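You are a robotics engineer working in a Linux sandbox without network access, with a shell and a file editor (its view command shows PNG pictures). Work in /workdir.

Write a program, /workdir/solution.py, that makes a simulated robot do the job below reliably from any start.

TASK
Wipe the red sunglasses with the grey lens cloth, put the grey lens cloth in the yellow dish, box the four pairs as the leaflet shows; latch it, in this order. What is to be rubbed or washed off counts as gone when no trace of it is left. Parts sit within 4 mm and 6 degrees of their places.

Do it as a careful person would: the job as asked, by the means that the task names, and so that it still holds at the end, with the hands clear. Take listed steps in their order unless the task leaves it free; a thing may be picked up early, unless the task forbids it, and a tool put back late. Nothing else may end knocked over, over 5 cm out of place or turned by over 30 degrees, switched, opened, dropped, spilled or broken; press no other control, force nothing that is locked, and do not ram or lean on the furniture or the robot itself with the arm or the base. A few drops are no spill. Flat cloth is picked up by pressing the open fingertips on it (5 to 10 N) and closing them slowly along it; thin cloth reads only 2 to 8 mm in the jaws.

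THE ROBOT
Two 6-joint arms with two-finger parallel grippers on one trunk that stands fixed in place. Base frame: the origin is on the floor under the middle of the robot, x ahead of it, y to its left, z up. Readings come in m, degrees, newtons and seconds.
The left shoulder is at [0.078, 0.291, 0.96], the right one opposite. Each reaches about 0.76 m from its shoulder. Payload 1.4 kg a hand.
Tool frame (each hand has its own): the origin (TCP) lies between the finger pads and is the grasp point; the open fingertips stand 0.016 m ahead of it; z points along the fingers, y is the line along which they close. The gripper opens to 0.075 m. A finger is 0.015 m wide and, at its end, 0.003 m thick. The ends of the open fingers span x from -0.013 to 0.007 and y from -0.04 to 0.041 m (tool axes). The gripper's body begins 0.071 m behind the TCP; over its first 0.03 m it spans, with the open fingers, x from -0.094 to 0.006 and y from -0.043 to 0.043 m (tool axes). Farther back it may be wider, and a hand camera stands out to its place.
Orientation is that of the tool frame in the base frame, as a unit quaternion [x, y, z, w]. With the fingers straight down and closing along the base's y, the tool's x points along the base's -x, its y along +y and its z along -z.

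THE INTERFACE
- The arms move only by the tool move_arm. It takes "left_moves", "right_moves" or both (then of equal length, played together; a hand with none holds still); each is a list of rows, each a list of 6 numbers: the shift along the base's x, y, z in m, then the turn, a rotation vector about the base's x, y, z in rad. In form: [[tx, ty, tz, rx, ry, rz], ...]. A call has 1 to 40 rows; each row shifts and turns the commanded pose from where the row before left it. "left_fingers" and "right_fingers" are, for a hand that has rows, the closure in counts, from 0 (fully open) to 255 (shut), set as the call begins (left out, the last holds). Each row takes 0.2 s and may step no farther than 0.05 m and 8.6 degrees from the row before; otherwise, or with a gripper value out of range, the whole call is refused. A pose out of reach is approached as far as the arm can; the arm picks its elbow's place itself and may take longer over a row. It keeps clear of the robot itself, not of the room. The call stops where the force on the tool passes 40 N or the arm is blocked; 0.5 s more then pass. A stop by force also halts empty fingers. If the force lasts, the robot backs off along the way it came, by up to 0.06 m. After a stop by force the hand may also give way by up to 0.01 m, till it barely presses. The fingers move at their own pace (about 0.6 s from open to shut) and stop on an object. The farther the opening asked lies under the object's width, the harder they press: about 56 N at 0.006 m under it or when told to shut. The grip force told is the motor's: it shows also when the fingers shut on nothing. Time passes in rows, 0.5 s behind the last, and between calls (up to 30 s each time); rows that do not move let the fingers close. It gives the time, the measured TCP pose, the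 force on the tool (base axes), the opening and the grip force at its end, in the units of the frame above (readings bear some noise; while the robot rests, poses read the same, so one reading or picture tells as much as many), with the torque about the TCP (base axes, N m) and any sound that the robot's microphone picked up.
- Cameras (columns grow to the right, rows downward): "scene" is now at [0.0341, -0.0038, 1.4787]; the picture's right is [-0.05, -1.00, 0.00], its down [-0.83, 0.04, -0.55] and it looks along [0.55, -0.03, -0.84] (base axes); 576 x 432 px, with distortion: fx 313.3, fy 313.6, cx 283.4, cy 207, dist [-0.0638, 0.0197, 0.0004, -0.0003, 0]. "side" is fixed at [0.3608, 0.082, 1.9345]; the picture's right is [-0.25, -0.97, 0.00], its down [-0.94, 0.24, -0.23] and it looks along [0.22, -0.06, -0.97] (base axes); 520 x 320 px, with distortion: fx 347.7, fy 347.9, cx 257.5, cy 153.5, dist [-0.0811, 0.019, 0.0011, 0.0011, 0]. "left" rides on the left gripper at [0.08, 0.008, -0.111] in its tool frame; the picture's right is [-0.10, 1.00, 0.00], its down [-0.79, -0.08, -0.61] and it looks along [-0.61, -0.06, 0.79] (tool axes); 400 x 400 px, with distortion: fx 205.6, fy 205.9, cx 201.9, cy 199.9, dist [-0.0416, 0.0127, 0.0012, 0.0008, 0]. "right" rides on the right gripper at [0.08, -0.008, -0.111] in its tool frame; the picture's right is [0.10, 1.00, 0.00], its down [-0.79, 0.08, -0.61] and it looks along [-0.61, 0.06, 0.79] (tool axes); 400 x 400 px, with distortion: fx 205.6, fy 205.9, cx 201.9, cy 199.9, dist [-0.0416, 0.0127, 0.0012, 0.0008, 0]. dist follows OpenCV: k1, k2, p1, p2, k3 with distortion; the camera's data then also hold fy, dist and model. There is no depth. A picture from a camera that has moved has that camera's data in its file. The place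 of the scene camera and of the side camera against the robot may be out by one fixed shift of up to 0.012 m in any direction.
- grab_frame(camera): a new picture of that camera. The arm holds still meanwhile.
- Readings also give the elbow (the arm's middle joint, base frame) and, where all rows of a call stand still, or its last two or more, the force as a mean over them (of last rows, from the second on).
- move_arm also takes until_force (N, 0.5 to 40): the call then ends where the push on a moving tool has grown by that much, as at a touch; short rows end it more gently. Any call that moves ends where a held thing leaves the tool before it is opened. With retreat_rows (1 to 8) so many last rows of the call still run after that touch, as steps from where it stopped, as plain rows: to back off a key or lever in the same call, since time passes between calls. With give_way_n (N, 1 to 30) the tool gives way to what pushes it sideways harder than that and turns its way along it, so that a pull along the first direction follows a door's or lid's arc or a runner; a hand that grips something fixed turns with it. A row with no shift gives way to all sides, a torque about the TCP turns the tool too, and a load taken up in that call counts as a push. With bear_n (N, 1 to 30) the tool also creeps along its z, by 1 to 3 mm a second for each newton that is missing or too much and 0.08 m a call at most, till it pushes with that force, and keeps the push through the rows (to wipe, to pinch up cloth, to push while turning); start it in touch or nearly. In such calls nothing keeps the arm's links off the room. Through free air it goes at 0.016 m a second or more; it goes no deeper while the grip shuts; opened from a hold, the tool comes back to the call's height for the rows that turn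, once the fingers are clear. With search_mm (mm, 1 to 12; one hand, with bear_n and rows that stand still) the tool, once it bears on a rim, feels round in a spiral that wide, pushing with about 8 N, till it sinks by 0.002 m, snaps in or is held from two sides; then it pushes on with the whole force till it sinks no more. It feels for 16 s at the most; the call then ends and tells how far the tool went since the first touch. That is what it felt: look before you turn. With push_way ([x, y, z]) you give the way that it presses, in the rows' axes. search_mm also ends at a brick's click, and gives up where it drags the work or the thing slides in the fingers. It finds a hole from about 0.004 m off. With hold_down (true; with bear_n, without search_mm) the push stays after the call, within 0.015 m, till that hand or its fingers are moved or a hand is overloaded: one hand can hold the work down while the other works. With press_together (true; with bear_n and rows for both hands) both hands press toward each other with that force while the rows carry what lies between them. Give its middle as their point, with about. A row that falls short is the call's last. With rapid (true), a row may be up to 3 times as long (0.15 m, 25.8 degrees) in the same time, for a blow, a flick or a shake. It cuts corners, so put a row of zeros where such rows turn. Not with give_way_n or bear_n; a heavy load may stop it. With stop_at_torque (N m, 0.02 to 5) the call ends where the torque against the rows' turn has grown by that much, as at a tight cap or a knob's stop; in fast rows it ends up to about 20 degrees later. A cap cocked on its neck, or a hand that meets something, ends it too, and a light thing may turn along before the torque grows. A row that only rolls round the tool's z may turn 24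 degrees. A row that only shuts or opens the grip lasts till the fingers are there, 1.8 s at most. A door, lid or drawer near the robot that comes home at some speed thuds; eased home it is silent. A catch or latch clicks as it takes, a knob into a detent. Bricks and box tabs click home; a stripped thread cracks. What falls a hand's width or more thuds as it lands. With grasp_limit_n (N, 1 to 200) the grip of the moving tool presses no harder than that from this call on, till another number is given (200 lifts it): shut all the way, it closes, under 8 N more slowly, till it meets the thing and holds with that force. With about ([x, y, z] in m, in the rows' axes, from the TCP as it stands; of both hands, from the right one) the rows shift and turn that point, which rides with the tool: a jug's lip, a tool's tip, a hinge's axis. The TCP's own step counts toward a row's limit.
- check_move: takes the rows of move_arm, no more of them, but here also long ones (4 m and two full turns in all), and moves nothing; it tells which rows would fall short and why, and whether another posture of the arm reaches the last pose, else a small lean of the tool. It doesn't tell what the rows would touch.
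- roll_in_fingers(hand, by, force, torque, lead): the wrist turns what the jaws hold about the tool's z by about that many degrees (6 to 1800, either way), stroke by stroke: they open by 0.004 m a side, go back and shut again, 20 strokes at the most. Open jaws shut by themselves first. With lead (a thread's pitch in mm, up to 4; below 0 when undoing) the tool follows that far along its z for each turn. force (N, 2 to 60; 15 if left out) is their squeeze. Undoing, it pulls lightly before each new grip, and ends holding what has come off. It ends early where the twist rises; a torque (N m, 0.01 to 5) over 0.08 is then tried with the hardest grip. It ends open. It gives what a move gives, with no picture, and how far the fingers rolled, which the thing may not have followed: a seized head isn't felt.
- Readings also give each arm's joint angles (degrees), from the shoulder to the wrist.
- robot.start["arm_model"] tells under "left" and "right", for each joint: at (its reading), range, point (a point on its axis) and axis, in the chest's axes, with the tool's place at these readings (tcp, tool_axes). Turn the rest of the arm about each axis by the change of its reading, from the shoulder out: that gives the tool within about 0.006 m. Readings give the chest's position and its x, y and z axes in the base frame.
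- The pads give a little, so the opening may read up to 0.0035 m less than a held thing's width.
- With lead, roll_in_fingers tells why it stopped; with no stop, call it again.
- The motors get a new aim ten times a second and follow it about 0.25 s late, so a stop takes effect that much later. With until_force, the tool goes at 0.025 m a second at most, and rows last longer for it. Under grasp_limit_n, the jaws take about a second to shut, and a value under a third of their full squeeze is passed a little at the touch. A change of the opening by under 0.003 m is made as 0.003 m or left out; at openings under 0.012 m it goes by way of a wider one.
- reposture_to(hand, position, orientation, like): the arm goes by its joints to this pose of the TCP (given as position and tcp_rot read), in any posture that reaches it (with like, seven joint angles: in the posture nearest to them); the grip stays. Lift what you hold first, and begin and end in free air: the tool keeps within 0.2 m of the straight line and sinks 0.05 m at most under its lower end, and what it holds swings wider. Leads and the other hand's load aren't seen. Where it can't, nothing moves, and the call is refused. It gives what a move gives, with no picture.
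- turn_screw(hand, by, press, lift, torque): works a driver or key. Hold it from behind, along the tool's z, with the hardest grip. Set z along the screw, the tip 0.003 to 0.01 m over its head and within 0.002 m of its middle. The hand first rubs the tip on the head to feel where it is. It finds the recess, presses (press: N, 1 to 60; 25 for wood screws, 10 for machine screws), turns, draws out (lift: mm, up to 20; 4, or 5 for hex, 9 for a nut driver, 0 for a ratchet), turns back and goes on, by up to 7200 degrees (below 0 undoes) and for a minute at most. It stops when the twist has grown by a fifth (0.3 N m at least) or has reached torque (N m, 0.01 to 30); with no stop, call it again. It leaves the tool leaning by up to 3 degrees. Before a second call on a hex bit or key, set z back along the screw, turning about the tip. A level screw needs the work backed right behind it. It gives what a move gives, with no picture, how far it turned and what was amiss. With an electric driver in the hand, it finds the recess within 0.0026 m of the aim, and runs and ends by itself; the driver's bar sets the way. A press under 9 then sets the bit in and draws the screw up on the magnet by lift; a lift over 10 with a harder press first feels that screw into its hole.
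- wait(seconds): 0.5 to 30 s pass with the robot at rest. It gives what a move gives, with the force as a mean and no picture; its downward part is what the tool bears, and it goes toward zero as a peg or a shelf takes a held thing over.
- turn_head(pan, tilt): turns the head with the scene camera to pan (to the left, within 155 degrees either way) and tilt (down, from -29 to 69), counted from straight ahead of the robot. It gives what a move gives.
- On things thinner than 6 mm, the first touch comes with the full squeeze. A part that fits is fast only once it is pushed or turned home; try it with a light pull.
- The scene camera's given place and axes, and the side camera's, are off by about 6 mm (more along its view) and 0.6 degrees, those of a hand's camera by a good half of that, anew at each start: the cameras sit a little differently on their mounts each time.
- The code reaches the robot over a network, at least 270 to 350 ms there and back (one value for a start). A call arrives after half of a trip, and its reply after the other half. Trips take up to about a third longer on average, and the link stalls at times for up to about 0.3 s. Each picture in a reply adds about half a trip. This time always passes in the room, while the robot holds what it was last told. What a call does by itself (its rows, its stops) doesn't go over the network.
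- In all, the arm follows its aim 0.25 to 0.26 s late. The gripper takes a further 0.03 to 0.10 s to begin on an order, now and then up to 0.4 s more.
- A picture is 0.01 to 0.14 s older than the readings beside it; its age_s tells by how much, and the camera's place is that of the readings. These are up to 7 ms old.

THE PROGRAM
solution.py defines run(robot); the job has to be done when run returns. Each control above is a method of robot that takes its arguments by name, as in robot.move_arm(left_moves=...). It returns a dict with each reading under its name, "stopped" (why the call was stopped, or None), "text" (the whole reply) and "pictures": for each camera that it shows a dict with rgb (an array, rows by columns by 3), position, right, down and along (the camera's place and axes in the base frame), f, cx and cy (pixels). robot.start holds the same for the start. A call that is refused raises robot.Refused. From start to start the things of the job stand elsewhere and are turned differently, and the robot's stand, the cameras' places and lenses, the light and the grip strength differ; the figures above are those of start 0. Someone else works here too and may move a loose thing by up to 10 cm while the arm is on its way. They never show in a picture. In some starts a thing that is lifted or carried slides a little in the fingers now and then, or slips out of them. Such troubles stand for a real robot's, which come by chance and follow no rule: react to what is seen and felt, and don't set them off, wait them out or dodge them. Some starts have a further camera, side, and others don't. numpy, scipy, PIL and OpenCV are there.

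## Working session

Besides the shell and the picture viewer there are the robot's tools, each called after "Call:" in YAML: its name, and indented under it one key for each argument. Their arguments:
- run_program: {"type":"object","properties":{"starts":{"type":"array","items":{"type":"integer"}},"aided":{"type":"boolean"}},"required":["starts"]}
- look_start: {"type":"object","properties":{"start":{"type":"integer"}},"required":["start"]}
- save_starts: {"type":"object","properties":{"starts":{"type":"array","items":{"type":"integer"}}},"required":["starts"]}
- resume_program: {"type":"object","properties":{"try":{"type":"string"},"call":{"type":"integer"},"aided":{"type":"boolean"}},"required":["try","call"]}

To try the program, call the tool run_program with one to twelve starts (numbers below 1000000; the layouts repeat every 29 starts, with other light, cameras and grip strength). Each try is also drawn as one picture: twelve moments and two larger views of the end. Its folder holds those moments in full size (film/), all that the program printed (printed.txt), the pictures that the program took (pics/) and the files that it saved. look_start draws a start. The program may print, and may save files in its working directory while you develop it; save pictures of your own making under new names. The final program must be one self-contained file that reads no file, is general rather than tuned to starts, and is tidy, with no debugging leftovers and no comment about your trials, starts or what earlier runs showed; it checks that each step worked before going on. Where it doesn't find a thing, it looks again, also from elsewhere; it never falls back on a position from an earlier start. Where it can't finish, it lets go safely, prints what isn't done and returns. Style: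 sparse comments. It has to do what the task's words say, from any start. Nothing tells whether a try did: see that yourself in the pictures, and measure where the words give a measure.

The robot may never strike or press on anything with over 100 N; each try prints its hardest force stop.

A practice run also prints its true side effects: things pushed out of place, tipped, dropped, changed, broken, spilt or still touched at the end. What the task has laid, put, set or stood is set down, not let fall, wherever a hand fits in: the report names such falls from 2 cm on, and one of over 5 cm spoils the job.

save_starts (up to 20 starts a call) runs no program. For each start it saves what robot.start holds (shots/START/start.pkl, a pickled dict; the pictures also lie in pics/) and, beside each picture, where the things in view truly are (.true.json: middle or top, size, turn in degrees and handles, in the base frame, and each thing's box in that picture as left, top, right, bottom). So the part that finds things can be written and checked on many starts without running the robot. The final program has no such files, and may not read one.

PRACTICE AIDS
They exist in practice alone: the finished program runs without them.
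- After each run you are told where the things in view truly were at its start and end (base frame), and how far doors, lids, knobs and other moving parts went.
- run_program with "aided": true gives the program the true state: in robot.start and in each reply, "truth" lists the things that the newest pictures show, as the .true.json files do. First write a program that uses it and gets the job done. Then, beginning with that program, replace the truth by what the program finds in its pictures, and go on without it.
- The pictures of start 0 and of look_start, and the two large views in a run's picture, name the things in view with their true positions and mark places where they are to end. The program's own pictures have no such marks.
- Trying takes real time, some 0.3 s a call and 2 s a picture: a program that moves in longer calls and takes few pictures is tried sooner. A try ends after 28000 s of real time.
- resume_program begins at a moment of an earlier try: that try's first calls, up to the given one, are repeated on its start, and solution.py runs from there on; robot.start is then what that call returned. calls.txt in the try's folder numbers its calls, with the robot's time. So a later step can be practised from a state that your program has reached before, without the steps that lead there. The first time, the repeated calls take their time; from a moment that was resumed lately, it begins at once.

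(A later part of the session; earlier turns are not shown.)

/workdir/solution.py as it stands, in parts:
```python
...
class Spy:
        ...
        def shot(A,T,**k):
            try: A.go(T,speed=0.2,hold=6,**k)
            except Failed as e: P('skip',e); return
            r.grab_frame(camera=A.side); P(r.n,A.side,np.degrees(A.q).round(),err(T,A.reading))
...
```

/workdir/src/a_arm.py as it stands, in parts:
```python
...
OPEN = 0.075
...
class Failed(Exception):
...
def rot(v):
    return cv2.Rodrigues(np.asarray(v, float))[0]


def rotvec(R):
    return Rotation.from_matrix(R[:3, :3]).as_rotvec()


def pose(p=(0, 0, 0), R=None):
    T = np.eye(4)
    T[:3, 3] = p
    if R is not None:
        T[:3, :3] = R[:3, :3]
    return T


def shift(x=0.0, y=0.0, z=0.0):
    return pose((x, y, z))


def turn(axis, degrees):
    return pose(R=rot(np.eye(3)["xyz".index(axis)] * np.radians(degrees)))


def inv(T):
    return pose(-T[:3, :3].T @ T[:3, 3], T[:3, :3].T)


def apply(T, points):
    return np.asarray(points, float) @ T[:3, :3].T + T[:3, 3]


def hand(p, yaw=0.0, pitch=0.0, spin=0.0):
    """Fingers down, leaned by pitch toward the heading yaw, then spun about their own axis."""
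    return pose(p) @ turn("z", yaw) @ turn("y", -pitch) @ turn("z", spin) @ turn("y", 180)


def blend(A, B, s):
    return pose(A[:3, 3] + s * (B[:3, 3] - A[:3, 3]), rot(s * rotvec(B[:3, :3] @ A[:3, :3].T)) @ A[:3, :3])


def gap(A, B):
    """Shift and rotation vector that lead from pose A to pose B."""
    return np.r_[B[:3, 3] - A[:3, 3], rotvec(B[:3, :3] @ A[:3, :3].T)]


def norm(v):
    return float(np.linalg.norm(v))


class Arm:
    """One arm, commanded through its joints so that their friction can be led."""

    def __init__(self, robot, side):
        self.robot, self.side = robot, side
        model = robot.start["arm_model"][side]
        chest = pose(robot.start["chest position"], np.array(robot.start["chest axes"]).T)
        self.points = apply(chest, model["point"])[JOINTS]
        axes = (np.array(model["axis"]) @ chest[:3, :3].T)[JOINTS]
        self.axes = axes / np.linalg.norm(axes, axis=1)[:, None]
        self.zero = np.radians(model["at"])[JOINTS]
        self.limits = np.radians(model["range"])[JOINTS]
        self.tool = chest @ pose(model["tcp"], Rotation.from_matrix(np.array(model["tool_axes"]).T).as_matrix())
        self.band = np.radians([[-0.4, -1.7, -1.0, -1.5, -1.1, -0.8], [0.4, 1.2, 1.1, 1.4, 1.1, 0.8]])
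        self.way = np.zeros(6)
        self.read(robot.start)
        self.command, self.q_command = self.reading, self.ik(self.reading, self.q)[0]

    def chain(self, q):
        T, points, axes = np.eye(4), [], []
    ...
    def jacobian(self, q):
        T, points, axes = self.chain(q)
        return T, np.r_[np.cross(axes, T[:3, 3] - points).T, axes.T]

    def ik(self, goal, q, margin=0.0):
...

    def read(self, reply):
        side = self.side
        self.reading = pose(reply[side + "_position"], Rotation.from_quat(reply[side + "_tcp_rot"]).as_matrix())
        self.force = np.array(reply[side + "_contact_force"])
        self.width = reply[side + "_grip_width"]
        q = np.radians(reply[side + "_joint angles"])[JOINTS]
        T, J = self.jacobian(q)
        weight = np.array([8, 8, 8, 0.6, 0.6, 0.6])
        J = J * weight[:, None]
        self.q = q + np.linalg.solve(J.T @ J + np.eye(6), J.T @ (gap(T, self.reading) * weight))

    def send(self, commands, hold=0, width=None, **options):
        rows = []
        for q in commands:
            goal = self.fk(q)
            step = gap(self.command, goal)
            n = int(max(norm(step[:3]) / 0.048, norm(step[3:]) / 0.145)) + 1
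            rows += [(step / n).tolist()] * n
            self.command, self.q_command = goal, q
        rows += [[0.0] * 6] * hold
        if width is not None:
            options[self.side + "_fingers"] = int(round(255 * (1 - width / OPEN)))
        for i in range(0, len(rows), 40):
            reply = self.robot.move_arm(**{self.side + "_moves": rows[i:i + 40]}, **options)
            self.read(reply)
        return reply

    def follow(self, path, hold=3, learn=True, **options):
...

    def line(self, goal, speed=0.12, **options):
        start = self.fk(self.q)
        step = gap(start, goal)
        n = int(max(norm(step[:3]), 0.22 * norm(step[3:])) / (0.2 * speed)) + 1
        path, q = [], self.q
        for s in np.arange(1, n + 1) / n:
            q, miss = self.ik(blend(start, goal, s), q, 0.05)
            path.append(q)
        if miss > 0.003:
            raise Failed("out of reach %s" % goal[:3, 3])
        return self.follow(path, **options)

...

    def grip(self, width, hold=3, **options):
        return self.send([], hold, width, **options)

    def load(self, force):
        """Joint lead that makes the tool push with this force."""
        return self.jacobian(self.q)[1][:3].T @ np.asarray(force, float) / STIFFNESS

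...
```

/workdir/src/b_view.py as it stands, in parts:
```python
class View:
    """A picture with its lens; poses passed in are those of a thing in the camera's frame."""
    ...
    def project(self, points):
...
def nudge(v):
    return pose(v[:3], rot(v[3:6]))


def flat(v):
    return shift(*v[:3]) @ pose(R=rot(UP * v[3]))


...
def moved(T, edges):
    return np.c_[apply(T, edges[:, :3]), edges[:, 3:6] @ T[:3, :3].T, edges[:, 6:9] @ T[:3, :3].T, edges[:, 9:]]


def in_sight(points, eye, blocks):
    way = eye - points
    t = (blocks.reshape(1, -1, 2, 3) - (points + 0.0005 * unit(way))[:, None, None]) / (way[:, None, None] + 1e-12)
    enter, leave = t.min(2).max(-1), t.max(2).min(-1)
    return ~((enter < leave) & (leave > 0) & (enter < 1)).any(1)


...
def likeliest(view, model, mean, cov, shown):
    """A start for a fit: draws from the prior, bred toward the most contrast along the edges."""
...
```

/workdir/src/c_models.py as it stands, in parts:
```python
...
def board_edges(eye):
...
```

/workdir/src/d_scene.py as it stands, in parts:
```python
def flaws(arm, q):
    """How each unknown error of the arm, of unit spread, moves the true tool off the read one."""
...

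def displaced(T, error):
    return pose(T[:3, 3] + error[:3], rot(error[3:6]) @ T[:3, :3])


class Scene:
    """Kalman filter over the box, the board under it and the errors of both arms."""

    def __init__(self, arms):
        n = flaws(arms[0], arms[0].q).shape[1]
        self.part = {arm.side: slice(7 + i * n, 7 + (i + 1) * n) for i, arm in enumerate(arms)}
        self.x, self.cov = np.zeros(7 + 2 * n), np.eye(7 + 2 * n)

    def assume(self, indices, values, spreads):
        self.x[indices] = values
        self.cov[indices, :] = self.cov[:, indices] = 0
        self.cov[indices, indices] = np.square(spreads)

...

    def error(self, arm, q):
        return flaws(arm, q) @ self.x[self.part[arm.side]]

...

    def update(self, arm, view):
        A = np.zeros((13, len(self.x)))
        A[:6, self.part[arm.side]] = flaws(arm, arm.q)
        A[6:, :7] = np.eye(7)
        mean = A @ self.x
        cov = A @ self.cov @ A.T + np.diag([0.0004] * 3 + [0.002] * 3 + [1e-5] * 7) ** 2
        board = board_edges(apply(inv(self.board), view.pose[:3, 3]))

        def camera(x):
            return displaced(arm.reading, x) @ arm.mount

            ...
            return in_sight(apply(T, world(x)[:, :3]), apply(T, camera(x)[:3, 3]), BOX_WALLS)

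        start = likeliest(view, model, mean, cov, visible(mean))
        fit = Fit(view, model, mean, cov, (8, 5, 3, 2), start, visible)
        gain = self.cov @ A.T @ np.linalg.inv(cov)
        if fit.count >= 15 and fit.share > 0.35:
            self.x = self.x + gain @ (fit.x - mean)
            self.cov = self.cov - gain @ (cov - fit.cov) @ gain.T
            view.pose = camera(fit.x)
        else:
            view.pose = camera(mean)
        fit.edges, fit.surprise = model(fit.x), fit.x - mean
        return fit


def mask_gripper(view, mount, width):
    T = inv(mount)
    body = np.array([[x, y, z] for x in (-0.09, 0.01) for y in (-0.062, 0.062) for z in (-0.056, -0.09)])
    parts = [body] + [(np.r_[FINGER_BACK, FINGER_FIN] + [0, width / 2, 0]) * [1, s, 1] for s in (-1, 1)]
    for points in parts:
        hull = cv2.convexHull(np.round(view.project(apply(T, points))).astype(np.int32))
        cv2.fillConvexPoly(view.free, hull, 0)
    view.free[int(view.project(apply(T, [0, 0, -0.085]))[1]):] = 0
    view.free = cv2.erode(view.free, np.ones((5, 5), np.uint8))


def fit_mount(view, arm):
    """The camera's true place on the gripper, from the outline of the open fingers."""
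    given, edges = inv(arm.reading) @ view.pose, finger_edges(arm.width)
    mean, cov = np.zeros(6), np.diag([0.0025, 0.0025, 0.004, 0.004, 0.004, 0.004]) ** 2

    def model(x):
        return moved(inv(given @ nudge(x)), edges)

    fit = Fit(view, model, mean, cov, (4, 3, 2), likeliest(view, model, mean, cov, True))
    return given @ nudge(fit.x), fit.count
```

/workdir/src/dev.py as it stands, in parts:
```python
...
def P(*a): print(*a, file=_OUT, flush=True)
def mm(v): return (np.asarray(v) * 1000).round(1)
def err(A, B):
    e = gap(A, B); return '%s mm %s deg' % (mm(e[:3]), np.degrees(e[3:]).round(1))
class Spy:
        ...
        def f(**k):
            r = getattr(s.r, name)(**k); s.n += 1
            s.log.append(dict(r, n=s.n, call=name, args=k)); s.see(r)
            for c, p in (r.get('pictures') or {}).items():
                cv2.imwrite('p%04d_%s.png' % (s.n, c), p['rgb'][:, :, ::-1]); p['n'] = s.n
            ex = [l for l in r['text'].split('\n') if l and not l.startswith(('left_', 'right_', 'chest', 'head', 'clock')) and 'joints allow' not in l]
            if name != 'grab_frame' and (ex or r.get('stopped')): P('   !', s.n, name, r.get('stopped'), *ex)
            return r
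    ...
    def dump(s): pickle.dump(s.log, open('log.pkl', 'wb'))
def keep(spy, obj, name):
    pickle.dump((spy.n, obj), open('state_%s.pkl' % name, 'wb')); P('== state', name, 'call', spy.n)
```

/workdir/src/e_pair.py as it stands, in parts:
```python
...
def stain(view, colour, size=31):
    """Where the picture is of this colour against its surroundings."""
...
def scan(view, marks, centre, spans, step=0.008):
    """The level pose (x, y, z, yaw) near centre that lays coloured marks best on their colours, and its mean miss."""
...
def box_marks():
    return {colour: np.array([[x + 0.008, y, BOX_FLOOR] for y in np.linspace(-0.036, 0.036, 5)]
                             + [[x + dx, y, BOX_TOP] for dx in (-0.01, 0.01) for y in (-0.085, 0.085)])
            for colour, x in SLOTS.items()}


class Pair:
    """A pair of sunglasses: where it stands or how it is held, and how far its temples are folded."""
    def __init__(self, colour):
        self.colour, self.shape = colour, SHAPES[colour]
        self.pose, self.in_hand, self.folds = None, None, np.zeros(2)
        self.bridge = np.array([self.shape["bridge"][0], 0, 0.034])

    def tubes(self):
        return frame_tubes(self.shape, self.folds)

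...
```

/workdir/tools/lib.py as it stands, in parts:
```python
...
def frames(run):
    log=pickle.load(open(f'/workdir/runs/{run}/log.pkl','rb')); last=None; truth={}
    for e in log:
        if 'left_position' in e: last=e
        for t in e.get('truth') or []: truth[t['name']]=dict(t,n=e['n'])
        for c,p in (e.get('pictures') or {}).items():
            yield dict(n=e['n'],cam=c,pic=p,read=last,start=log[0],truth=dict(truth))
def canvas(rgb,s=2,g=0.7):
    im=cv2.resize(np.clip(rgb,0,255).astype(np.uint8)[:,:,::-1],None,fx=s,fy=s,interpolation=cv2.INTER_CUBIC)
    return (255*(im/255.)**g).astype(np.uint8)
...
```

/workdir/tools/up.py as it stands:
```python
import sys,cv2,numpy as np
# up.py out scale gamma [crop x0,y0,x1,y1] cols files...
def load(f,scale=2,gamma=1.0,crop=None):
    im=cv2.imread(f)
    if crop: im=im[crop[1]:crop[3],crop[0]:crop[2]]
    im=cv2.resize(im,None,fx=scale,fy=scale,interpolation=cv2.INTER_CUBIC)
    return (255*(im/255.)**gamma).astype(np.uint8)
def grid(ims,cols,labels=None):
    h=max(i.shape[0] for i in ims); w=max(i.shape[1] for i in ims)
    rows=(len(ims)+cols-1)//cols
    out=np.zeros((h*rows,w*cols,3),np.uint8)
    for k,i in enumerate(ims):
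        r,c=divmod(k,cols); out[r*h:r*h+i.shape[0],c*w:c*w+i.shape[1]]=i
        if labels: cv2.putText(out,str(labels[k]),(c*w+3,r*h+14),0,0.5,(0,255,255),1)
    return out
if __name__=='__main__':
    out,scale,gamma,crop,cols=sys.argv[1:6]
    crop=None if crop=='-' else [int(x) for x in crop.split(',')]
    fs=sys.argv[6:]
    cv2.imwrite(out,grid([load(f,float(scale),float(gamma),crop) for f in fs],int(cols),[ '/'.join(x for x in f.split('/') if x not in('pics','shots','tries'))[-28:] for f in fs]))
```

```bash
cd /workdir && python3 - <<'EOF'
import re
a=open('src/a_arm.py').read()
a=a.replace('''class Arm:
    """One arm, commanded through its joints so that their friction can be led."""

    def __init__(self, robot, side):
        self.robot, self.side = robot, side
''','''def displaced(T, error):
    return pose(T[:3, 3] + error[:3], rot(error[3:6]) @ T[:3, :3])


class Arm:
    """One arm, commanded through its joints so that their friction can be led."""

    def __init__(self, robot, side):
        self.robot, self.side, self.sign = robot, side, 1 if side == "left" else -1
        self.other, self.mount, self.held = None, None, None
''')
a=a.replace('''        self.command, self.q_command = self.reading, self.ik(self.reading, self.q)[0]
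''','''        self.command, self.q_command = self.reading, self.ik(self.reading, self.q)[0]
        self.flaw = np.zeros(self.flaws(self.q).shape[1])
''')
a=a.replace('''    def read(self, reply):''','''    def flaws(self, q):
        """How each unknown error of the arm, of unit spread, moves the true tool off the read one."""
        T, J = self.jacobian(q)
        columns = [J * [0.015, 0.015, 0.02, 0.035, 0.035, 0.035], J * 0.006 * np.sin(2 * q), J * 0.006 * np.cos(2 * q)]
        for frame, length, angle in ((pose(self.points[0]), 0.006, 0.02), (T, 0.002, 0.008)):
            axes = frame[:3, :3]
            columns += [length * np.r_[axes, np.zeros((3, 3))], angle * np.r_[np.cross(axes.T, T[:3, 3] - frame[:3, 3]).T, axes]]
        return np.concatenate(columns, axis=1)

    @property
    def tcp(self):
        return displaced(self.reading, self.flaws(self.q) @ self.flaw)

    def solve(self, goal, q):
        """Joint readings at which the true tool is at the goal."""
        for _ in range(2):
            q, miss = self.ik(displaced(goal, -self.flaws(q) @ self.flaw), q, 0.05)
        return q, miss

    def read(self, reply):''')
a=a.replace('''            self.read(reply)
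        return reply''','''            self.read(reply)
            self.other.read(reply)
        return reply''')
i=a.index('    def line(self'); j=a.index('    def grip(self')
a=a[:i]+'''    def plan(self, goals, speed):
        path, start, q = [], self.tcp, self.q
        for goal in goals:
            step = gap(start, goal)
            n = int(max(norm(step[:3]), 0.22 * norm(step[3:])) / (0.2 * speed)) + 1
            for s in np.arange(1, n + 1) / n:
                q, miss = self.solve(blend(start, goal, s), q)
                path.append(q)
            start = goal
        if miss > 0.003:
            raise Failed("the %s hand can't reach %s" % (self.side, start[:3, 3].round(2)))
        return path

    def go(self, *goals, within=None, speed=0.15, **options):
        self.follow(self.plan(goals, speed), **options)
        for _ in range(5 if within else 0):
            e = gap(self.tcp, goals[-1])
            if norm(e[:3]) < within and norm(e[3:]) < 12 * within:
                break
            self.follow(self.plan(goals[-1:], speed), hold=2)

'''+a[j:]
open('src/a_arm.py','w').write(a)
d=open('src/d_scene.py').read()
d='\n\n'+d[d.index('class Scene'):]
d=d.replace("        n = flaws(arms[0], arms[0].q).shape[1]\n","        self.arms, n = arms, len(arms[0].flaw)\n")
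i=d.index('    def error(self'); j=d.index('    def update(')
d=d[:i]+d[j:]
d=d.replace('flaws(arm, arm.q)','arm.flaws(arm.q)')
d=d.replace('''            view.pose = camera(fit.x)
''','''            view.pose = camera(fit.x)
            for each in self.arms:
                each.flaw = self.x[self.part[each.side]]
''')
d=d.replace('''        return fit


def mask_gripper''','''        return fit

    def register(self, view):
        """Corrects the place of a fixed camera by the box and the board that it shows."""
        board = board_edges(apply(inv(self.board), view.pose[:3, 3]))
        edges = np.r_[moved(self.box, BOX_EDGES), moved(self.board, board)]
        shown = in_sight(apply(inv(self.box), edges[:, :3]), apply(inv(self.box), view.pose[:3, 3]), BOX_WALLS)
        mean, cov, given = np.zeros(6), np.diag([0.01, 0.01, 0.012, 0.01, 0.01, 0.01]) ** 2, view.pose

        def model(x):
            return moved(inv(given @ nudge(x)), edges[shown])

        fit = Fit(view, model, mean, cov, (4, 3, 2), likeliest(view, model, mean, cov, True))
        view.pose = given @ nudge(fit.x)
        fit.edges = model(fit.x)
        return fit


def mask(view, points):
    """Shuts out the part of the picture that these points, in the base frame, span."""
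    points = apply(inv(view.pose), points)
    if (points[:, 2] > 0.02).all():
        cv2.fillConvexPoly(view.free, cv2.convexHull(np.round(view.project(points)).astype(np.int32)), 0)


def corners(block):
    return np.array([[x, y, z] for x in block[0::3] for y in block[1::3] for z in block[2::3]])


def mask_gripper''')
open('src/d_scene.py','w').write(d)
EOF
cat > src/f_job.py <<'EOF'


class Job:
    def __init__(self, robot):
        self.robot = robot
        self.left, self.right = self.arms = Arm(robot, "left"), Arm(robot, "right")
        self.left.other, self.right.other = self.right, self.left
        self.scene = Scene(self.arms)
        self.pairs = {colour: Pair(colour) for colour in ("green", "orange", "white", "red")}

    def picture(self, camera):
        return View(self.robot.grab_frame(camera=camera)["pictures"][camera])

    def look(self, arm, update=True):
        view = self.picture(arm.side)
        mask_gripper(view, arm.mount, arm.width)
        view.pose = arm.tcp @ arm.mount
        if update:
            fit = self.scene.update(arm, view)
            show(self, view, fit, 'scene')  #D
        return view

    def park(self, arm):
        arm.go(hand([0.28, arm.sign * 0.36, 0.97]), speed=0.2, hold=4)

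    def survey(self):
        for arm in self.arms:
            self.park(arm)
        place, miss = scan(self.picture("scene"), box_marks(), [0.48, 0, 0.75, 0], [0.16, 0.28, 0.56])
        P('box scan', place, miss)  #D
        self.scene.assume([0, 1, 2, 3], place, [0.012, 0.012, 0.012, 0.03])
        self.scene.assume([4, 5, 6], place[[0, 1, 3]], [0.012, 0.012, 0.03])
        for arm in self.arms:
            s, shots = arm.sign, []
            for goal in (hand([0, s * 0.05, 0.15], -s * 20, 25), hand([-0.01, 0, 0.11], -s * 90, 15)):
                arm.go(self.scene.box @ goal, hold=5)
                view = self.picture(arm.side)
                shots.append(fit_mount(view, arm))
                P('mount', shots[-1][1], mm(shots[-1][0][:3, 3]))  #D
                arm.mount = max(shots, key=lambda shot: shot[1])[0]
                mask_gripper(view, arm.mount, arm.width)
                fit = self.scene.update(arm, view)
                show(self, view, fit, 'scene')  #D
            self.park(arm)

    def overview(self):
        view = self.picture("scene")
        fit = self.scene.register(view)
        show(self, view, fit, 'register')  #D
        for block in ([-BOX_X, -BOX_Y, 0, BOX_X, BOX_Y, BOX_TOP], BOX_WALLS[-1]):
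            mask(view, apply(self.scene.box, corners(block)))
        return view

    def spot(self, pair, view):
        place, miss = scan(view, {pair.colour: pair.tubes()[::2, :3]}, self.scene.x[:4] - [0.05, 0, 0, 0], [0.12, 0.48, 0.64])
        fit = pair.fit(view, flat(place), LYING)
        show(self, view, fit, 'spot %s %.2f' % (pair.colour, miss), pair)  #D
        pair.pose = fit.pose

    def take(self, pair):
        arm = self.left if apply(inv(self.scene.box), pair.pose[:3, 3])[1] > 0 else self.right
        s = arm.sign
        grasp = hand(pair.bridge + [0, s * 0.003, 0.003], -s * 90, 15)
        for lift, width in ((shift(0.02, -s * 0.04, 0.07), OPEN), (shift(z=0.03), 0.04)):
            arm.go(pair.pose @ lift @ grasp, hold=5, width=width)
            view = self.look(arm)
            fit = pair.fit(view, pair.pose, LYING)
            show(self, view, fit, 'near', pair)  #D
            pair.pose = fit.pose
        arm.go(pair.pose @ grasp, within=0.0015, speed=0.06, width=0.03)
        view = self.look(arm)
        fit = pair.fit(view, pair.pose, LYING)
        show(self, view, fit, 'at', pair)  #D
        P('grasp err', err(fit.pose @ grasp, arm.tcp))  #D
        arm.grip(0, hold=6, grasp_limit_n=25)
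        P('width', arm.width)  #D
        pair.in_hand, arm.held = inv(arm.tcp) @ fit.pose, pair
        arm.go(shift(z=0.06) @ arm.tcp, speed=0.08)
        self.check_hold(arm)
        return arm

    def check_hold(self, arm, update=True):
        pair, view = arm.held, self.look(arm, update)
        fit = pair.fit(view, view.pose @ inv(arm.mount) @ pair.in_hand, HELD)
        in_hand = arm.mount @ inv(view.pose) @ fit.pose
        show(self, view, fit, 'held', pair)  #D
        P('   in hand change', err(inv(pair.in_hand), inv(in_hand)))  #D
        pair.in_hand = in_hand


LYING = [0.004, 0.004, 0.0005, 0.003, 0.003, 0.04, 0.03, 0.03]
HELD = [0.002, 0.002, 0.002, 0.04, 0.06, 0.03, 0.03, 0.03]
EOF
cat >> src/dev.py <<'EOF'
def show(job, view, fit, tag, pair=None):
    r = job.robot; s = 2
    im = cv2.resize(np.clip(view.rgb, 0, 255).astype(np.uint8)[:, :, ::-1], None, fx=s, fy=s, interpolation=cv2.INTER_CUBIC)
    im = (255 * (im / 255.) ** .7).astype(np.uint8)
    for (u, v), g, sh in zip(view.project(fit.edges[:, :3]), fit.good, fit.shown):
        if sh: cv2.circle(im, (int((u + .5) * s), int((v + .5) * s)), 1, (0, 255, 0) if g else (255, 0, 255), -1)
    cv2.imwrite('f%04d_%s.jpg' % (r.n, '_'.join(tag.split()[:2])), im)
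    o = '%d %s %d/%.2f' % (r.n, tag, fit.count, fit.share)
    if hasattr(fit, 'surprise'): o += ' surprise %s %s box %s' % (mm(fit.surprise[:3]), np.degrees(fit.surprise[3:6]).round(1), job.scene.x[:4])
    if pair:
        T = inv(job.scene.box) @ fit.pose
        o += ' %s rel box %s %s folds %s' % (pair.colour, mm(T[:3, 3]), np.degrees(rotvec(T)).round(1), np.degrees(fit.folds).round())
        o += ' | ' + truth(job, pair.colour)
    P(o)
def truth(job, c):
    t = job.robot.truth; g = t.get(c + ' sunglasses'); b = t.get('sunglasses box')
    if not g or not b: return ''
    return 'TRUE(%d) %s yaw %.1f tilt %s folds %s' % (g['n'] - job.robot.n, mm(np.array(g['centre']) - b['centre'] + [0, 0, .016]), g['yaw'] + 90, g['tilt'], [(t.get('%s sunglasses %s temple' % (c, k)) or {}).get('now') for k in ('left', 'right')])
def resume(robot, path):
    n, job = pickle.load(open('/workdir/runs/' + path, 'rb')); r = Spy(robot, n)
    job.robot = job.left.robot = job.right.robot = r
    return r, job
EOF
cat > exp/t1.py <<'EOF'
def run(robot):
    r=Spy(robot)
    try:
        J=Job(r); J.survey(); v=J.overview()
        for p in J.pairs.values(): J.spot(p,v)
        keep(r,J,'surveyed')
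        A=J.take(J.pairs['green']); s=A.sign
        keep(r,J,'taken')
        A.go(hand([.36,s*.15,1.0],-s*80,45,-s*20),hand([.36,s*.02,1.04],-s*80,80,-s*60),hold=5)
        J.check_hold(A,False)
        G=A.tcp@A.held.in_hand; B=A.other
        T=G@shift(.07,.11,.035)@turn('x',-s*50)@turn('z',180)
        B.go(T@shift(z=-.1),hold=5); v=J.look(B,False); f=A.held.fit(v,G,[.005]*3+[.05]*5); show(J,v,f,'other',A.held); P(err(G,f.pose))
        J.picture('scene')
        keep(r,J,'met')
    except Exception: P(traceback.format_exc())
    finally: r.dump()
EOF
cat > b.sh <<'EOF'
#!/bin/sh
cd /workdir; cat src/?_*.py src/dev.py exp/$1.py > solution.py; python3 -c "import ast;ast.parse(open('solution.py').read())"
EOF
chmod +x b.sh; ./b.sh t1
```

```text
(no output)
```

Call:
run_program:
  starts: [13]
  aided: true

```text
start 13: the program ran to its end; ended at 36 s after 14 calls; force stops 0; side effects: none; picture: runs/018_start13/film.png
truly, at the start (base frame, m): red sunglasses middle [0.426, 0.195, 0.776], turned -90.0 degrees; dish top [0.686, 0.219, 0.754], turned -90.0 degrees; green sunglasses middle [0.426, -0.195, 0.776], turned -90.0 degrees; orange sunglasses middle [0.423, 0.365, 0.775], turned -90.0 degrees; white sunglasses middle [0.426, -0.37, 0.776], turned -90.0 degrees; red sunglasses right temple middle [0.515, 0.27, 0.775], turned to 0.0 degrees (shut 88.0, open 0.0); orange sunglasses left temple middle [0.51, 0.301, 0.776], turned to 0.0 degrees (shut 84.0, open 0.0); red sunglasses left temple middle [0.515, 0.12, 0.775], turned to 0.0 degrees (shut 84.0, open 0.0); sunglasses box middle [0.487, 0.0, 0.769], turned -90.0 degrees; padded display board middle [0.487, 0.0, 0.751], turned -90.0 degrees; green sunglasses right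 temple middle [0.515, -0.12, 0.776], turned to 0.0 degrees (shut 88.0, open 0.0); orange sunglasses right temple middle [0.51, 0.429, 0.776], turned to 0.0 degrees (shut 88.0, open 0.0); brass clasp middle [0.63, 0.0, 0.991], turned to 90.0 degrees (shut 0.0, open 90.0); sunglasses box lid middle [0.623, 0.0, 0.877], turned to 100.0 degrees (shut 0.0, open 100.0); green sunglasses left temple middle [0.515, -0.27, 0.776], turned to 0.0 degrees (shut 84.0, open 0.0); white sunglasses right temple middle [0.515, -0.295, 0.775], turned to 0.0 degrees (shut 88.0, open 0.0)
truly, at the end (base frame, m): red sunglasses middle [0.426, 0.195, 0.776], turned -90.0 degrees; dish top [0.686, 0.219, 0.754], turned -90.0 degrees; green sunglasses middle [0.426, -0.195, 0.776], turned -90.0 degrees; orange sunglasses middle [0.423, 0.365, 0.775], turned -90.0 degrees; white sunglasses middle [0.426, -0.37, 0.776], turned -90.0 degrees; orange sunglasses left temple middle [0.51, 0.301, 0.776], turned to 0.0 degrees (shut 84.0, open 0.0); orange sunglasses right temple middle [0.51, 0.429, 0.776], turned to 0.0 degrees (shut 88.0, open 0.0); white sunglasses right temple middle [0.515, -0.295, 0.775], turned to 0.0 degrees (shut 88.0, open 0.0); red sunglasses right temple middle [0.515, 0.27, 0.775], turned to 0.0 degrees (shut 88.0, open 0.0); white sunglasses left temple middle [0.515, -0.445, 0.775], turned to 0.0 degrees (shut 84.0, open 0.0); green sunglasses left temple middle [0.515, -0.27, 0.776], turned to 0.0 degrees (shut 84.0, open 0.0); green sunglasses right temple middle [0.515, -0.12, 0.776], turned to 0.0 degrees (shut 88.0, open 0.0); red sunglasses left temple middle [0.515, 0.12, 0.775], turned to 0.0 degrees (shut 84.0, open 0.0)
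truly, parts that move: red sunglasses right temple turns from 88 (shut) to 0 (open) degrees: 0 at the start, 0 to 0 on the way, 0 at the end; orange sunglasses left temple turns from 84 (shut) to 0 (open) degrees: 0 at the start, 0 to 0 on the way, 0 at the end; red sunglasses left temple turns from 84 (shut) to 0 (open) degrees: 0 at the start, 0 to 0 on the way, 0 at the end; green sunglasses right temple turns from 88 (shut) to 0 (open) degrees: 0 at the start, 0 to 0 on the way, 0 at the end; orange sunglasses right temple turns from 88 (shut) to 0 (open) degrees: 0 at the start, 0 to 0 on the way, 0 at the end; brass clasp turns from 0 (shut) to 90 (open) degrees: 90 at the start, 90 to 90 on the way, 90 at the end; sunglasses box lid turns from 0 (shut) to 100 (open) degrees: 100 at the start, 100 to 100 on the way, 100 at the end; green sunglasses left temple turns from 84 (shut) to 0 (open) degrees: 0 at the start, 0 to 0 on the way, 0 at the end
```

```bash
cd /workdir && cat runs/018_start13/out.txt; ls runs/018_start13
```

```text
box scan [ 0.49  -0.012  0.75   0.   ] 0.081077605
mount 93 [  83.4    5.7 -111.6]
5 scene 230/0.89 surprise [ 1.5 -4.4 -3.8] [ 1.9 -0.9 -1. ] box [ 0.4875 -0.0074  0.7512  0.0014]
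mount 71 [  83.3    5.6 -112. ]
7 scene 183/0.81 surprise [1.7 0.7 0.6] [ 0.2 -0.1 -0. ] box [ 0.4863 -0.0063  0.7513 -0.0004]
mount 70 [  79.5   -7.4 -113.9]
10 scene 221/0.85 surprise [ 1.9 -1.2  2.2] [ 1.5 -1.2 -2.5] box [ 0.4902 -0.0029  0.7542  0.0104]
mount 74 [  79.5   -7.2 -114. ]
12 scene 175/0.77 surprise [-0.6 -0.1 -0.8] [-0.5 -0.4 -0.4] box [ 0.4906 -0.0017  0.755   0.0078]
14 register 362/0.91
14 spot green 0.52 75/0.37 green rel box [-59.9 197.2   8.1] [-0.  -0.1  1.7] folds [0. 1.] | TRUE(0) [ -61. -195.   23.] yaw 0.0 tilt 0 folds [0.0, 0.0]
14 spot orange 0.61 29/0.14 orange rel box [-74.  646.6 -40.4] [-0.   0.4  2.5] folds [0. 1.] | TRUE(0) [-64. 365.  22.] yaw 0.0 tilt 0 folds [0.0, 0.0]
14 spot white 0.40 52/0.26 white rel box [-103.5 -375.7  -14.1] [-0.   0.1 -2.3] folds [-1. -1.] | TRUE(0) [ -61. -370.   23.] yaw 0.0 tilt 0 folds [0.0, 0.0]
14 spot red 0.21 105/0.50 red rel box [-60.9 197.9   2.5] [-0. -0.  0.] folds [-0.  1.] | TRUE(0) [-61. 195.  23.] yaw 0.0 tilt 0 folds [0.0, 0.0]
Traceback (most recent call last):
  File "solution.py", line 811, in run
    keep(r,J,'surveyed')
    ~~~~^^^^^^^^^^^^^^^^
  File "solution.py", line 783, in keep
    pickle.dump((spy.n, obj), open('state_%s.pkl' % name, 'wb')); P('== state', name, 'call', spy.n)
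    ~~~~~~~~~~~^^^^^^^^^^^^^^^^^^^^^^^^^^^^^^^^^^^^^^^^^^^^^^^^^
_pickle.PicklingError: Can't pickle <class '<run_path>.Job'>: import of module '<run_path>' failed

calls.txt
f0005_scene.jpg
f0007_scene.jpg
f0010_scene.jpg
f0012_scene.jpg
f0014_register.jpg
f0014_spot_green.jpg
f0014_spot_orange.jpg
f0014_spot_red.jpg
f0014_spot_white.jpg
film
film.png
log.pkl
out.txt
p0003_scene.png
p0005_left.png
p0007_left.png
p0010_right.png
p0012_right.png
p0014_scene.png
pics
printed.txt
solution.py
state_surveyed.pkl
```

```bash
cd /workdir && cat > /tmp/t.py <<'EOF'
import sys; sys.path.insert(0,'/workdir/tools')
from lib import *
F={f['n']:f for f in frames('018_start13')}
v=View(F[14]['pic'])
ims=[canvas(v.rgb[150:290,80:500],3)]
for c in SLOTS: ims.append(canvas(np.dstack([stain(v,c)*255]*3)[150:290,80:500],3))
cv2.imwrite('v/a.png',grid(ims,1,['']+list(SLOTS))[::1][:,:][::2,::2])
EOF
python3 /tmp/t.py
```

```text
(no output)
```

View /workdir/v/a.png

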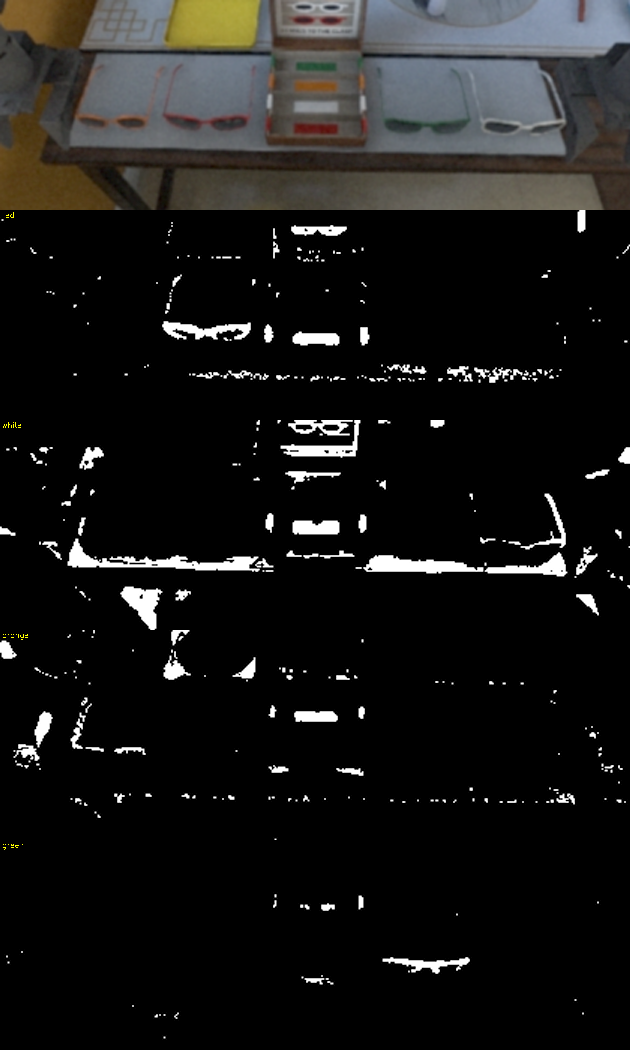

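```bash
cd /workdir && cat > /tmp/t.py <<'EOF'
import sys; sys.path.insert(0,'/workdir/tools')
from lib import *
F={f['n']:f for f in frames('018_start13')}
v=View(F[14]['pic'])
for c in SLOTS:
    p=Pair(c); place,miss=scan(v,{c:p.tubes()[::2,:3]},np.array([.44,0,.755,.008]),[.12,.48,.64]); f=p.fit(v,flat(place),LYING); print(c,place,miss,f.x)
EOF
python3 /tmp/t.py; python3 tools/up.py v/a.png 1 1 100,280,1100,580 1 runs/018_start13/f0014_spot_{green,orange}.jpg
```

```text
red [0.428 0.184 0.755 0.008] 0.21997574 [-0.0008 -0.     -0.      0.      0.0022 -0.0195  0.      0.0003]
white [ 0.388 -0.376  0.755 -0.032] 0.40509206 [ 0.0015 -0.     -0.      0.0003  0.0041 -0.0012  0.0258  0.0353]
orange [ 0.51  -0.03   0.755  0.088] 0.49630094 [ 0.0007  0.0001  0.      0.     -0.0012  0.006   0.0011  0.0132]
green [ 0.43  -0.202  0.755 -0.012] 0.5303086 [-0.0003  0.0001 -0.      0.0001  0.0023  0.02    0.0003  0.0166]
```

View /workdir/v/a.png

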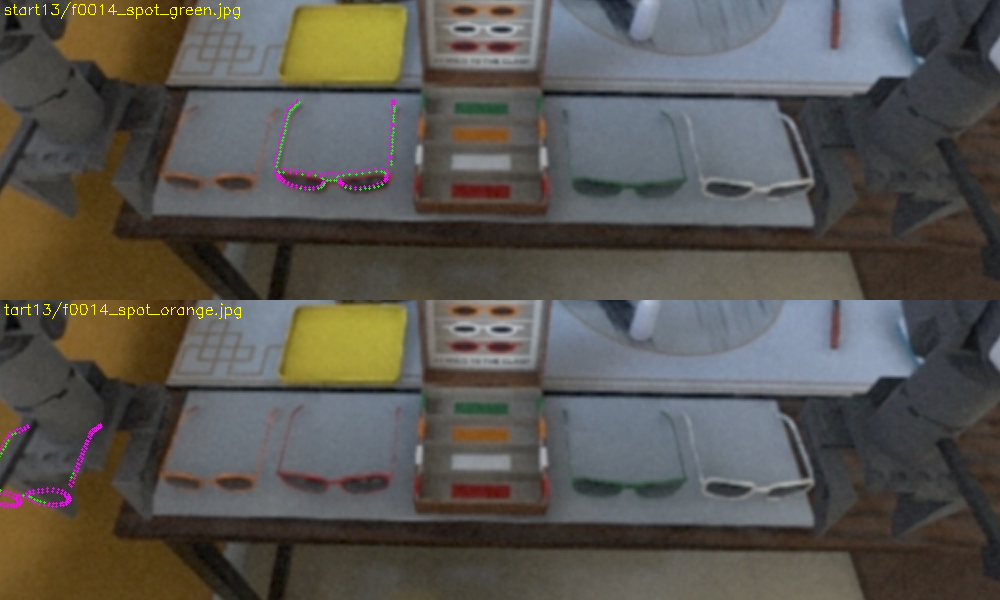

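```bash
cd /workdir && cat > tools/replay.py <<'EOF'
# replay.py RUN : runs solution.py against the logged replies, in /tmp/replay
import sys,os,pickle,runpy,shutil
log=pickle.load(open(f'/workdir/runs/{sys.argv[1]}/log.pkl','rb'))
class End(BaseException): pass
class R:
    class Refused(Exception): pass
    start=log[0]; i=0
    def __getattr__(s,name):
        def f(**k):
            s.i+=1
            if s.i>=len(log) or log[s.i]['call']!=name: raise End('diverged at %d: %s'%(s.i,name))
            return log[s.i]
        return f
shutil.rmtree('/tmp/replay',ignore_errors=True); os.makedirs('/tmp/replay'); os.chdir('/tmp/replay')
g=runpy.run_path('/workdir/solution.py')
try: g['run'](R())
except End as e: print(e)
print(open('out.txt').read())
EOF
python3 tools/replay.py 018_start13 | cut -c1-150; python3 -c "import sys,numpy,cv2;print(sys.version,numpy.__version__,cv2.__version__)"
```

```text
box scan [ 0.49  -0.012  0.75   0.   ] 0.081077605
mount 93 [  83.4    5.7 -111.6]
5 scene 230/0.89 surprise [ 1.5 -4.4 -3.8] [ 1.9 -0.9 -1. ] box [ 0.4875 -0.0074  0.7512  0.0014]
mount 71 [  83.3    5.6 -112. ]
7 scene 183/0.81 surprise [1.7 0.7 0.6] [ 0.2 -0.1 -0. ] box [ 0.4863 -0.0063  0.7513 -0.0004]
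mount 70 [  79.5   -7.4 -113.9]
10 scene 221/0.85 surprise [ 1.9 -1.2  2.2] [ 1.5 -1.2 -2.5] box [ 0.4902 -0.0029  0.7542  0.0104]
mount 74 [  79.5   -7.2 -114. ]
12 scene 175/0.77 surprise [-0.6 -0.1 -0.8] [-0.5 -0.4 -0.4] box [ 0.4906 -0.0017  0.755   0.0078]
14 register 362/0.91
14 spot green 0.52 75/0.37 green rel box [-59.9 197.2   8.1] [-0.  -0.1  1.7] folds [0. 1.] | TRUE(0) [ -61. -195.   23.] yaw 0.0 tilt 0 folds [0.0, 0
14 spot orange 0.61 29/0.14 orange rel box [-74.  646.6 -40.4] [-0.   0.4  2.5] folds [0. 1.] | TRUE(0) [-64. 365.  22.] yaw 0.0 tilt 0 folds [0.0, 0.
14 spot white 0.40 52/0.26 white rel box [-103.5 -375.7  -14.1] [-0.   0.1 -2.3] folds [-1. -1.] | TRUE(0) [ -61. -370.   23.] yaw 0.0 tilt 0 folds [0
14 spot red 0.21 105/0.50 red rel box [-60.9 197.9   2.5] [-0. -0.  0.] folds [-0.  1.] | TRUE(0) [-61. 195.  23.] yaw 0.0 tilt 0 folds [0.0, 0.0]
Traceback (most recent call last):
  File "/workdir/solution.py", line 811, in run
    keep(r,J,'surveyed')
    ~~~~^^^^^^^^^^^^^^^^
  File "/workdir/solution.py", line 783, in keep
    pickle.dump((spy.n, obj), open('state_%s.pkl' % name, 'wb')); P('== state', name, 'call', spy.n)
    ~~~~~~~~~~~^^^^^^^^^^^^^^^^^^^^^^^^^^^^^^^^^^^^^^^^^^^^^^^^^
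_pickle.PicklingError: Can't pickle <class '<run_path>.Job'>: import of module '<run_path>' failed


3.13.15 (main, Aug  5 2026, 12:25:43) [GCC 15.3.0] 2.3.5 4.12.0
```

```bash
cd /workdir && sed -i "s/^        fit = pair.fit(view, flat(place), LYING)$/        fit = pair.fit(view, flat(place), LYING); P(place, fit.x)/" solution.py && python3 tools/replay.py 018_start13 | cut -c1-150 | sed -n 10,20p
```

```text
14 register 362/0.91
[ 0.4326 -0.1957  0.755  -0.0122] [ 0.0013  0.0002  0.      0.     -0.001   0.0488  0.002   0.0206]
14 spot green 0.52 75/0.37 green rel box [-59.9 197.2   8.1] [-0.  -0.1  1.7] folds [0. 1.] | TRUE(0) [ -61. -195.   23.] yaw 0.0 tilt 0 folds [0.0, 0
[0.4226 0.3683 0.755  0.0078] [-0.0025  0.     -0.     -0.0003  0.0064  0.0438  0.002   0.0184]
14 spot orange 0.61 29/0.14 orange rel box [-74.  646.6 -40.4] [-0.   0.4  2.5] folds [0. 1.] | TRUE(0) [-64. 365.  22.] yaw 0.0 tilt 0 folds [0.0, 0.
[ 0.3926 -0.3697  0.755  -0.0322] [-0.0022 -0.     -0.     -0.0002  0.0017 -0.001  -0.0103 -0.0181]
14 spot white 0.40 52/0.26 white rel box [-103.5 -375.7  -14.1] [-0.   0.1 -2.3] folds [-1. -1.] | TRUE(0) [ -61. -370.   23.] yaw 0.0 tilt 0 folds [0
[0.4266 0.1923 0.755  0.0078] [ 0.0016  0.      0.     -0.0001 -0.0003  0.0004 -0.0001  0.0133]
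14 spot red 0.21 105/0.50 red rel box [-60.9 197.9   2.5] [-0. -0.  0.] folds [-0.  1.] | TRUE(0) [-61. 195.  23.] yaw 0.0 tilt 0 folds [0.0, 0.0]
Traceback (most recent call last):
  File "/workdir/solution.py", line 811, in run
```

```bash
cd /workdir && sed -i "s/P(place, fit.x)/P(place, fit.x, flat(place), fit.pose)/" solution.py && python3 tools/replay.py 018_start13 | cut -c1-150 | sed -n 10,28p; grep -n "def flat" -A3 solution.py; grep -n "def spot" -A8 solution.py
```

```text
14 register 362/0.91
[ 0.4326 -0.1957  0.755  -0.0122] [ 0.0013  0.0002  0.      0.     -0.001   0.0488  0.002   0.0206] [[ 0.9999  0.0122  0.      0.4326]
 [-0.0122  0.9999  0.     -0.1957]
 [ 0.      0.      1.      0.755 ]
 [ 0.      0.      0.      1.    ]] [[ 0.9993 -0.0366 -0.001   0.4292]
 [ 0.0366  0.9993 -0.      0.1951]
 [ 0.001  -0.      1.      0.7631]
 [ 0.      0.      0.      1.    ]]
14 spot green 0.52 75/0.37 green rel box [-59.9 197.2   8.1] [-0.  -0.1  1.7] folds [0. 1.] | TRUE(0) [ -61. -195.   23.] yaw 0.0 tilt 0 folds [0.0, 0
[0.4226 0.3683 0.755  0.0078] [-0.0025  0.     -0.     -0.0003  0.0064  0.0438  0.002   0.0184] [[ 1.     -0.0078  0.      0.4226]
 [ 0.0078  1.      0.      0.3683]
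 [ 0.      0.      1.      0.755 ]
 [ 0.      0.      0.      1.    ]] [[ 0.9986 -0.0516  0.0064  0.4116]
 [ 0.0516  0.9987  0.0005  0.6443]
 [-0.0064 -0.0002  1.      0.7146]
 [ 0.      0.      0.      1.    ]]
14 spot orange 0.61 29/0.14 orange rel box [-74.  646.6 -40.4] [-0.   0.4  2.5] folds [0. 1.] | TRUE(0) [-64. 365.  22.] yaw 0.0 tilt 0 folds [0.0, 0.
[ 0.3926 -0.3697  0.755  -0.0322] [-0.0022 -0.     -0.     -0.0002  0.0017 -0.001  -0.0103 -0.0181] [[ 0.9995  0.0322  0.      0.3926]
 [-0.0322  0.9995  0.     -0.3697]
266:def flat(v):
267-    return shift(*v[:3]) @ pose(R=rot(UP * v[3]))
268-
269-
713:    def spot(self, pair, view):
714-        place, miss = scan(view, {pair.colour: pair.tubes()[::2, :3]}, self.scene.x[:4] - [0.05, 0, 0, 0], [0.12, 0.48, 0.64])
715-        fit = pair.fit(view, flat(place), LYING); P(place, fit.x, flat(place), fit.pose)
716-        show(self, view, fit, 'spot %s %.2f' % (pair.colour, miss), pair)  #D
717-        pair.pose = fit.pose
718-
719-    def take(self, pair):
720-        arm = self.left if apply(inv(self.scene.box), pair.pose[:3, 3])[1] > 0 else self.right
721-        s = arm.sign
```

```bash
cd /workdir && python3 - <<'EOF'
e=open('src/e_pair.py').read()
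e=e.replace('np.array([self.shape["bridge"][0], 0, 0.034])','np.array([self.shape["bridge"][0] / 1000, 0, 0.034])')
open('src/e_pair.py','w').write(e)
d=open('src/dev.py').read()
d=d.replace('''    pickle.dump((spy.n, obj), open('state_%s.pkl' % name, 'wb')); P(''','''    _Pk(open('state_%s.pkl' % name, 'wb')).dump((spy.n, obj)); P(''')
d=d.replace('''def keep(''','''class _Pk(pickle.Pickler):
    def persistent_id(s, o):
        if isinstance(o, type) and _G.get(o.__name__) is o and o.__module__ == _Pk.__module__: return o.__name__
class _Up(pickle.Unpickler):
    def persistent_load(s, n): return _G[n]
_G = globals()
def keep(''')
d=d.replace("pickle.load(open('/workdir/runs/' + path, 'rb'))","_Up(open('/workdir/runs/' + path, 'rb')).load()")
open('src/dev.py','w').write(d)
f=open('src/f_job.py').read()
i=f.index('    def overview'); j=f.index('    def take')
f=f[:i]+'''    def spot(self, pair, view, side):
        centre = self.scene.x[:4] + [-0.05, side * 0.29, 0, 0]
        place, miss = scan(view, {pair.colour: pair.tubes()[::2, :3]}, centre, [0.12, 0.2, 0.64])
        fit = pair.fit(view, flat(place), LYING)
        show(self, view, fit, 'spot %s %.2f' % (pair.colour, miss), pair)  #D
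        if fit.share > 0.45 and fit.count > 50:
            pair.pose = fit.pose

    def sweep(self, arm):
        arm.go(self.scene.box @ hand([-0.05, arm.sign * 0.28, 0.15], 0, 3), hold=5)
        view = self.look(arm)
        for block in ([-BOX_X, -BOX_Y, 0, BOX_X, BOX_Y, BOX_TOP], BOX_WALLS[-1]):
            mask(view, apply(self.scene.box, corners(block)))
        for pair in self.pairs.values():
            if pair.pose is None:
                self.spot(pair, view, arm.sign)

'''+f[j:]
f=f.replace("                show(self, view, fit, 'scene')  #D\n            self.park(arm)","                show(self, view, fit, 'scene')  #D\n            self.sweep(arm)")
open('src/f_job.py','w').write(f)
t=open('exp/t1.py').read()
t=t.replace("; v=J.overview()\n        for p in J.pairs.values(): J.spot(p,v)","; J.park(J.left)")
open('exp/t1.py','w').write(t)
EOF
./b.sh t1
```

```text
(no output)
```

Call:
run_program:
  starts: [13]
  aided: true

```text
start 13: the program ran to its end; ended at 69 s after 30 calls; force stops 0; side effects: co green is still touched; picture: runs/019_start13/film.png
truly, at the start (base frame, m): red sunglasses middle [0.426, 0.195, 0.776], turned -90.0 degrees; dish top [0.686, 0.219, 0.754], turned -90.0 degrees; green sunglasses middle [0.426, -0.195, 0.776], turned -90.0 degrees; orange sunglasses middle [0.423, 0.365, 0.775], turned -90.0 degrees; white sunglasses middle [0.426, -0.37, 0.776], turned -90.0 degrees; red sunglasses right temple middle [0.515, 0.27, 0.775], turned to 0.0 degrees (shut 88.0, open 0.0); orange sunglasses left temple middle [0.51, 0.301, 0.776], turned to 0.0 degrees (shut 84.0, open 0.0); red sunglasses left temple middle [0.515, 0.12, 0.775], turned to 0.0 degrees (shut 84.0, open 0.0);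 sunglasses box middle [0.487, 0.0, 0.769], turned -90.0 degrees; padded display board middle [0.487, 0.0, 0.751], turned -90.0 degrees; green sunglasses right temple middle [0.515, -0.12, 0.776], turned to 0.0 degrees (shut 88.0, open 0.0); orange sunglasses right temple middle [0.51, 0.429, 0.776], turned to 0.0 degrees (shut 88.0, open 0.0); brass clasp middle [0.63, 0.0, 0.991], turned to 90.0 degrees (shut 0.0, open 90.0); sunglasses box lid middle [0.623, 0.0, 0.877], turned to 100.0 degrees (shut 0.0, open 100.0); green sunglasses left temple middle [0.515, -0.27, 0.776], turned to 0.0 degrees (shut 84.0, open 0.0); white sunglasses right temple middle [0.515, -0.295, 0.775], turned to 0.0 degrees (shut 88.0, open 0.0)
truly, at the end (base frame, m): red sunglasses middle [0.426, 0.195, 0.776], turned -90.0 degrees; dish top [0.686, 0.219, 0.754], turned -90.0 degrees; green sunglasses middle [0.37, -0.002, 1.038], turned -33.0 degrees; orange sunglasses middle [0.423, 0.365, 0.775], turned -90.0 degrees; white sunglasses middle [0.426, -0.37, 0.776], turned -90.0 degrees; green sunglasses left temple middle [0.471, -0.039, 1.083], turned to -0.0 degrees (shut 84.0, open 0.0); green sunglasses right temple middle [0.359, 0.034, 1.148], turned to 0.1 degrees (shut 88.0, open 0.0); brass clasp middle [0.63, 0.0, 0.992], turned to 90.0 degrees (shut 0.0, open 90.0); sunglasses box middle [0.487, 0.0, 0.769], turned -90.0 degrees; sunglasses box lid middle [0.623, 0.0, 0.877], turned to 100.0 degrees (shut 0.0, open 100.0); padded display board middle [0.487, 0.0, 0.751], turned -90.0 degrees; red sunglasses left temple middle [0.515, 0.12, 0.775], turned to 0.0 degrees (shut 84.0, open 0.0); white sunglasses right temple middle [0.515, -0.295, 0.775], turned to 0.0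 degrees (shut 88.0, open 0.0); red sunglasses right temple middle [0.515, 0.27, 0.775], turned to 0.0 degrees (shut 88.0, open 0.0); orange sunglasses left temple middle [0.51, 0.301, 0.776], turned to 0.0 degrees (shut 84.0, open 0.0)
truly, parts that move: red sunglasses right temple turns from 88 (shut) to 0 (open) degrees: 0 at the start, 0 to 0 on the way, 0 at the end; orange sunglasses left temple turns from 84 (shut) to 0 (open) degrees: 0 at the start, 0 to 0 on the way, 0 at the end; red sunglasses left temple turns from 84 (shut) to 0 (open) degrees: 0 at the start, 0 to 0 on the way, 0 at the end; green sunglasses right temple turns from 88 (shut) to 0 (open) degrees: 0 at the start, 0 to 0.1 on the way, 0.1 at the end; orange sunglasses right temple turns from 88 (shut) to 0 (open) degrees: 0 at the start, 0 to 0 on the way, 0 at the end; brass clasp turns from 0 (shut) to 90 (open) degrees: 90 at the start, 90 to 90 on the way, 90 at the end; sunglasses box lid turns from 0 (shut) to 100 (open) degrees: 100 at the start, 100 to 100 on the way, 100 at the end; green sunglasses left temple turns from 84 (shut) to 0 (open) degrees: 0 at the start, 0 to 0 on the way, -0 at the end
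```

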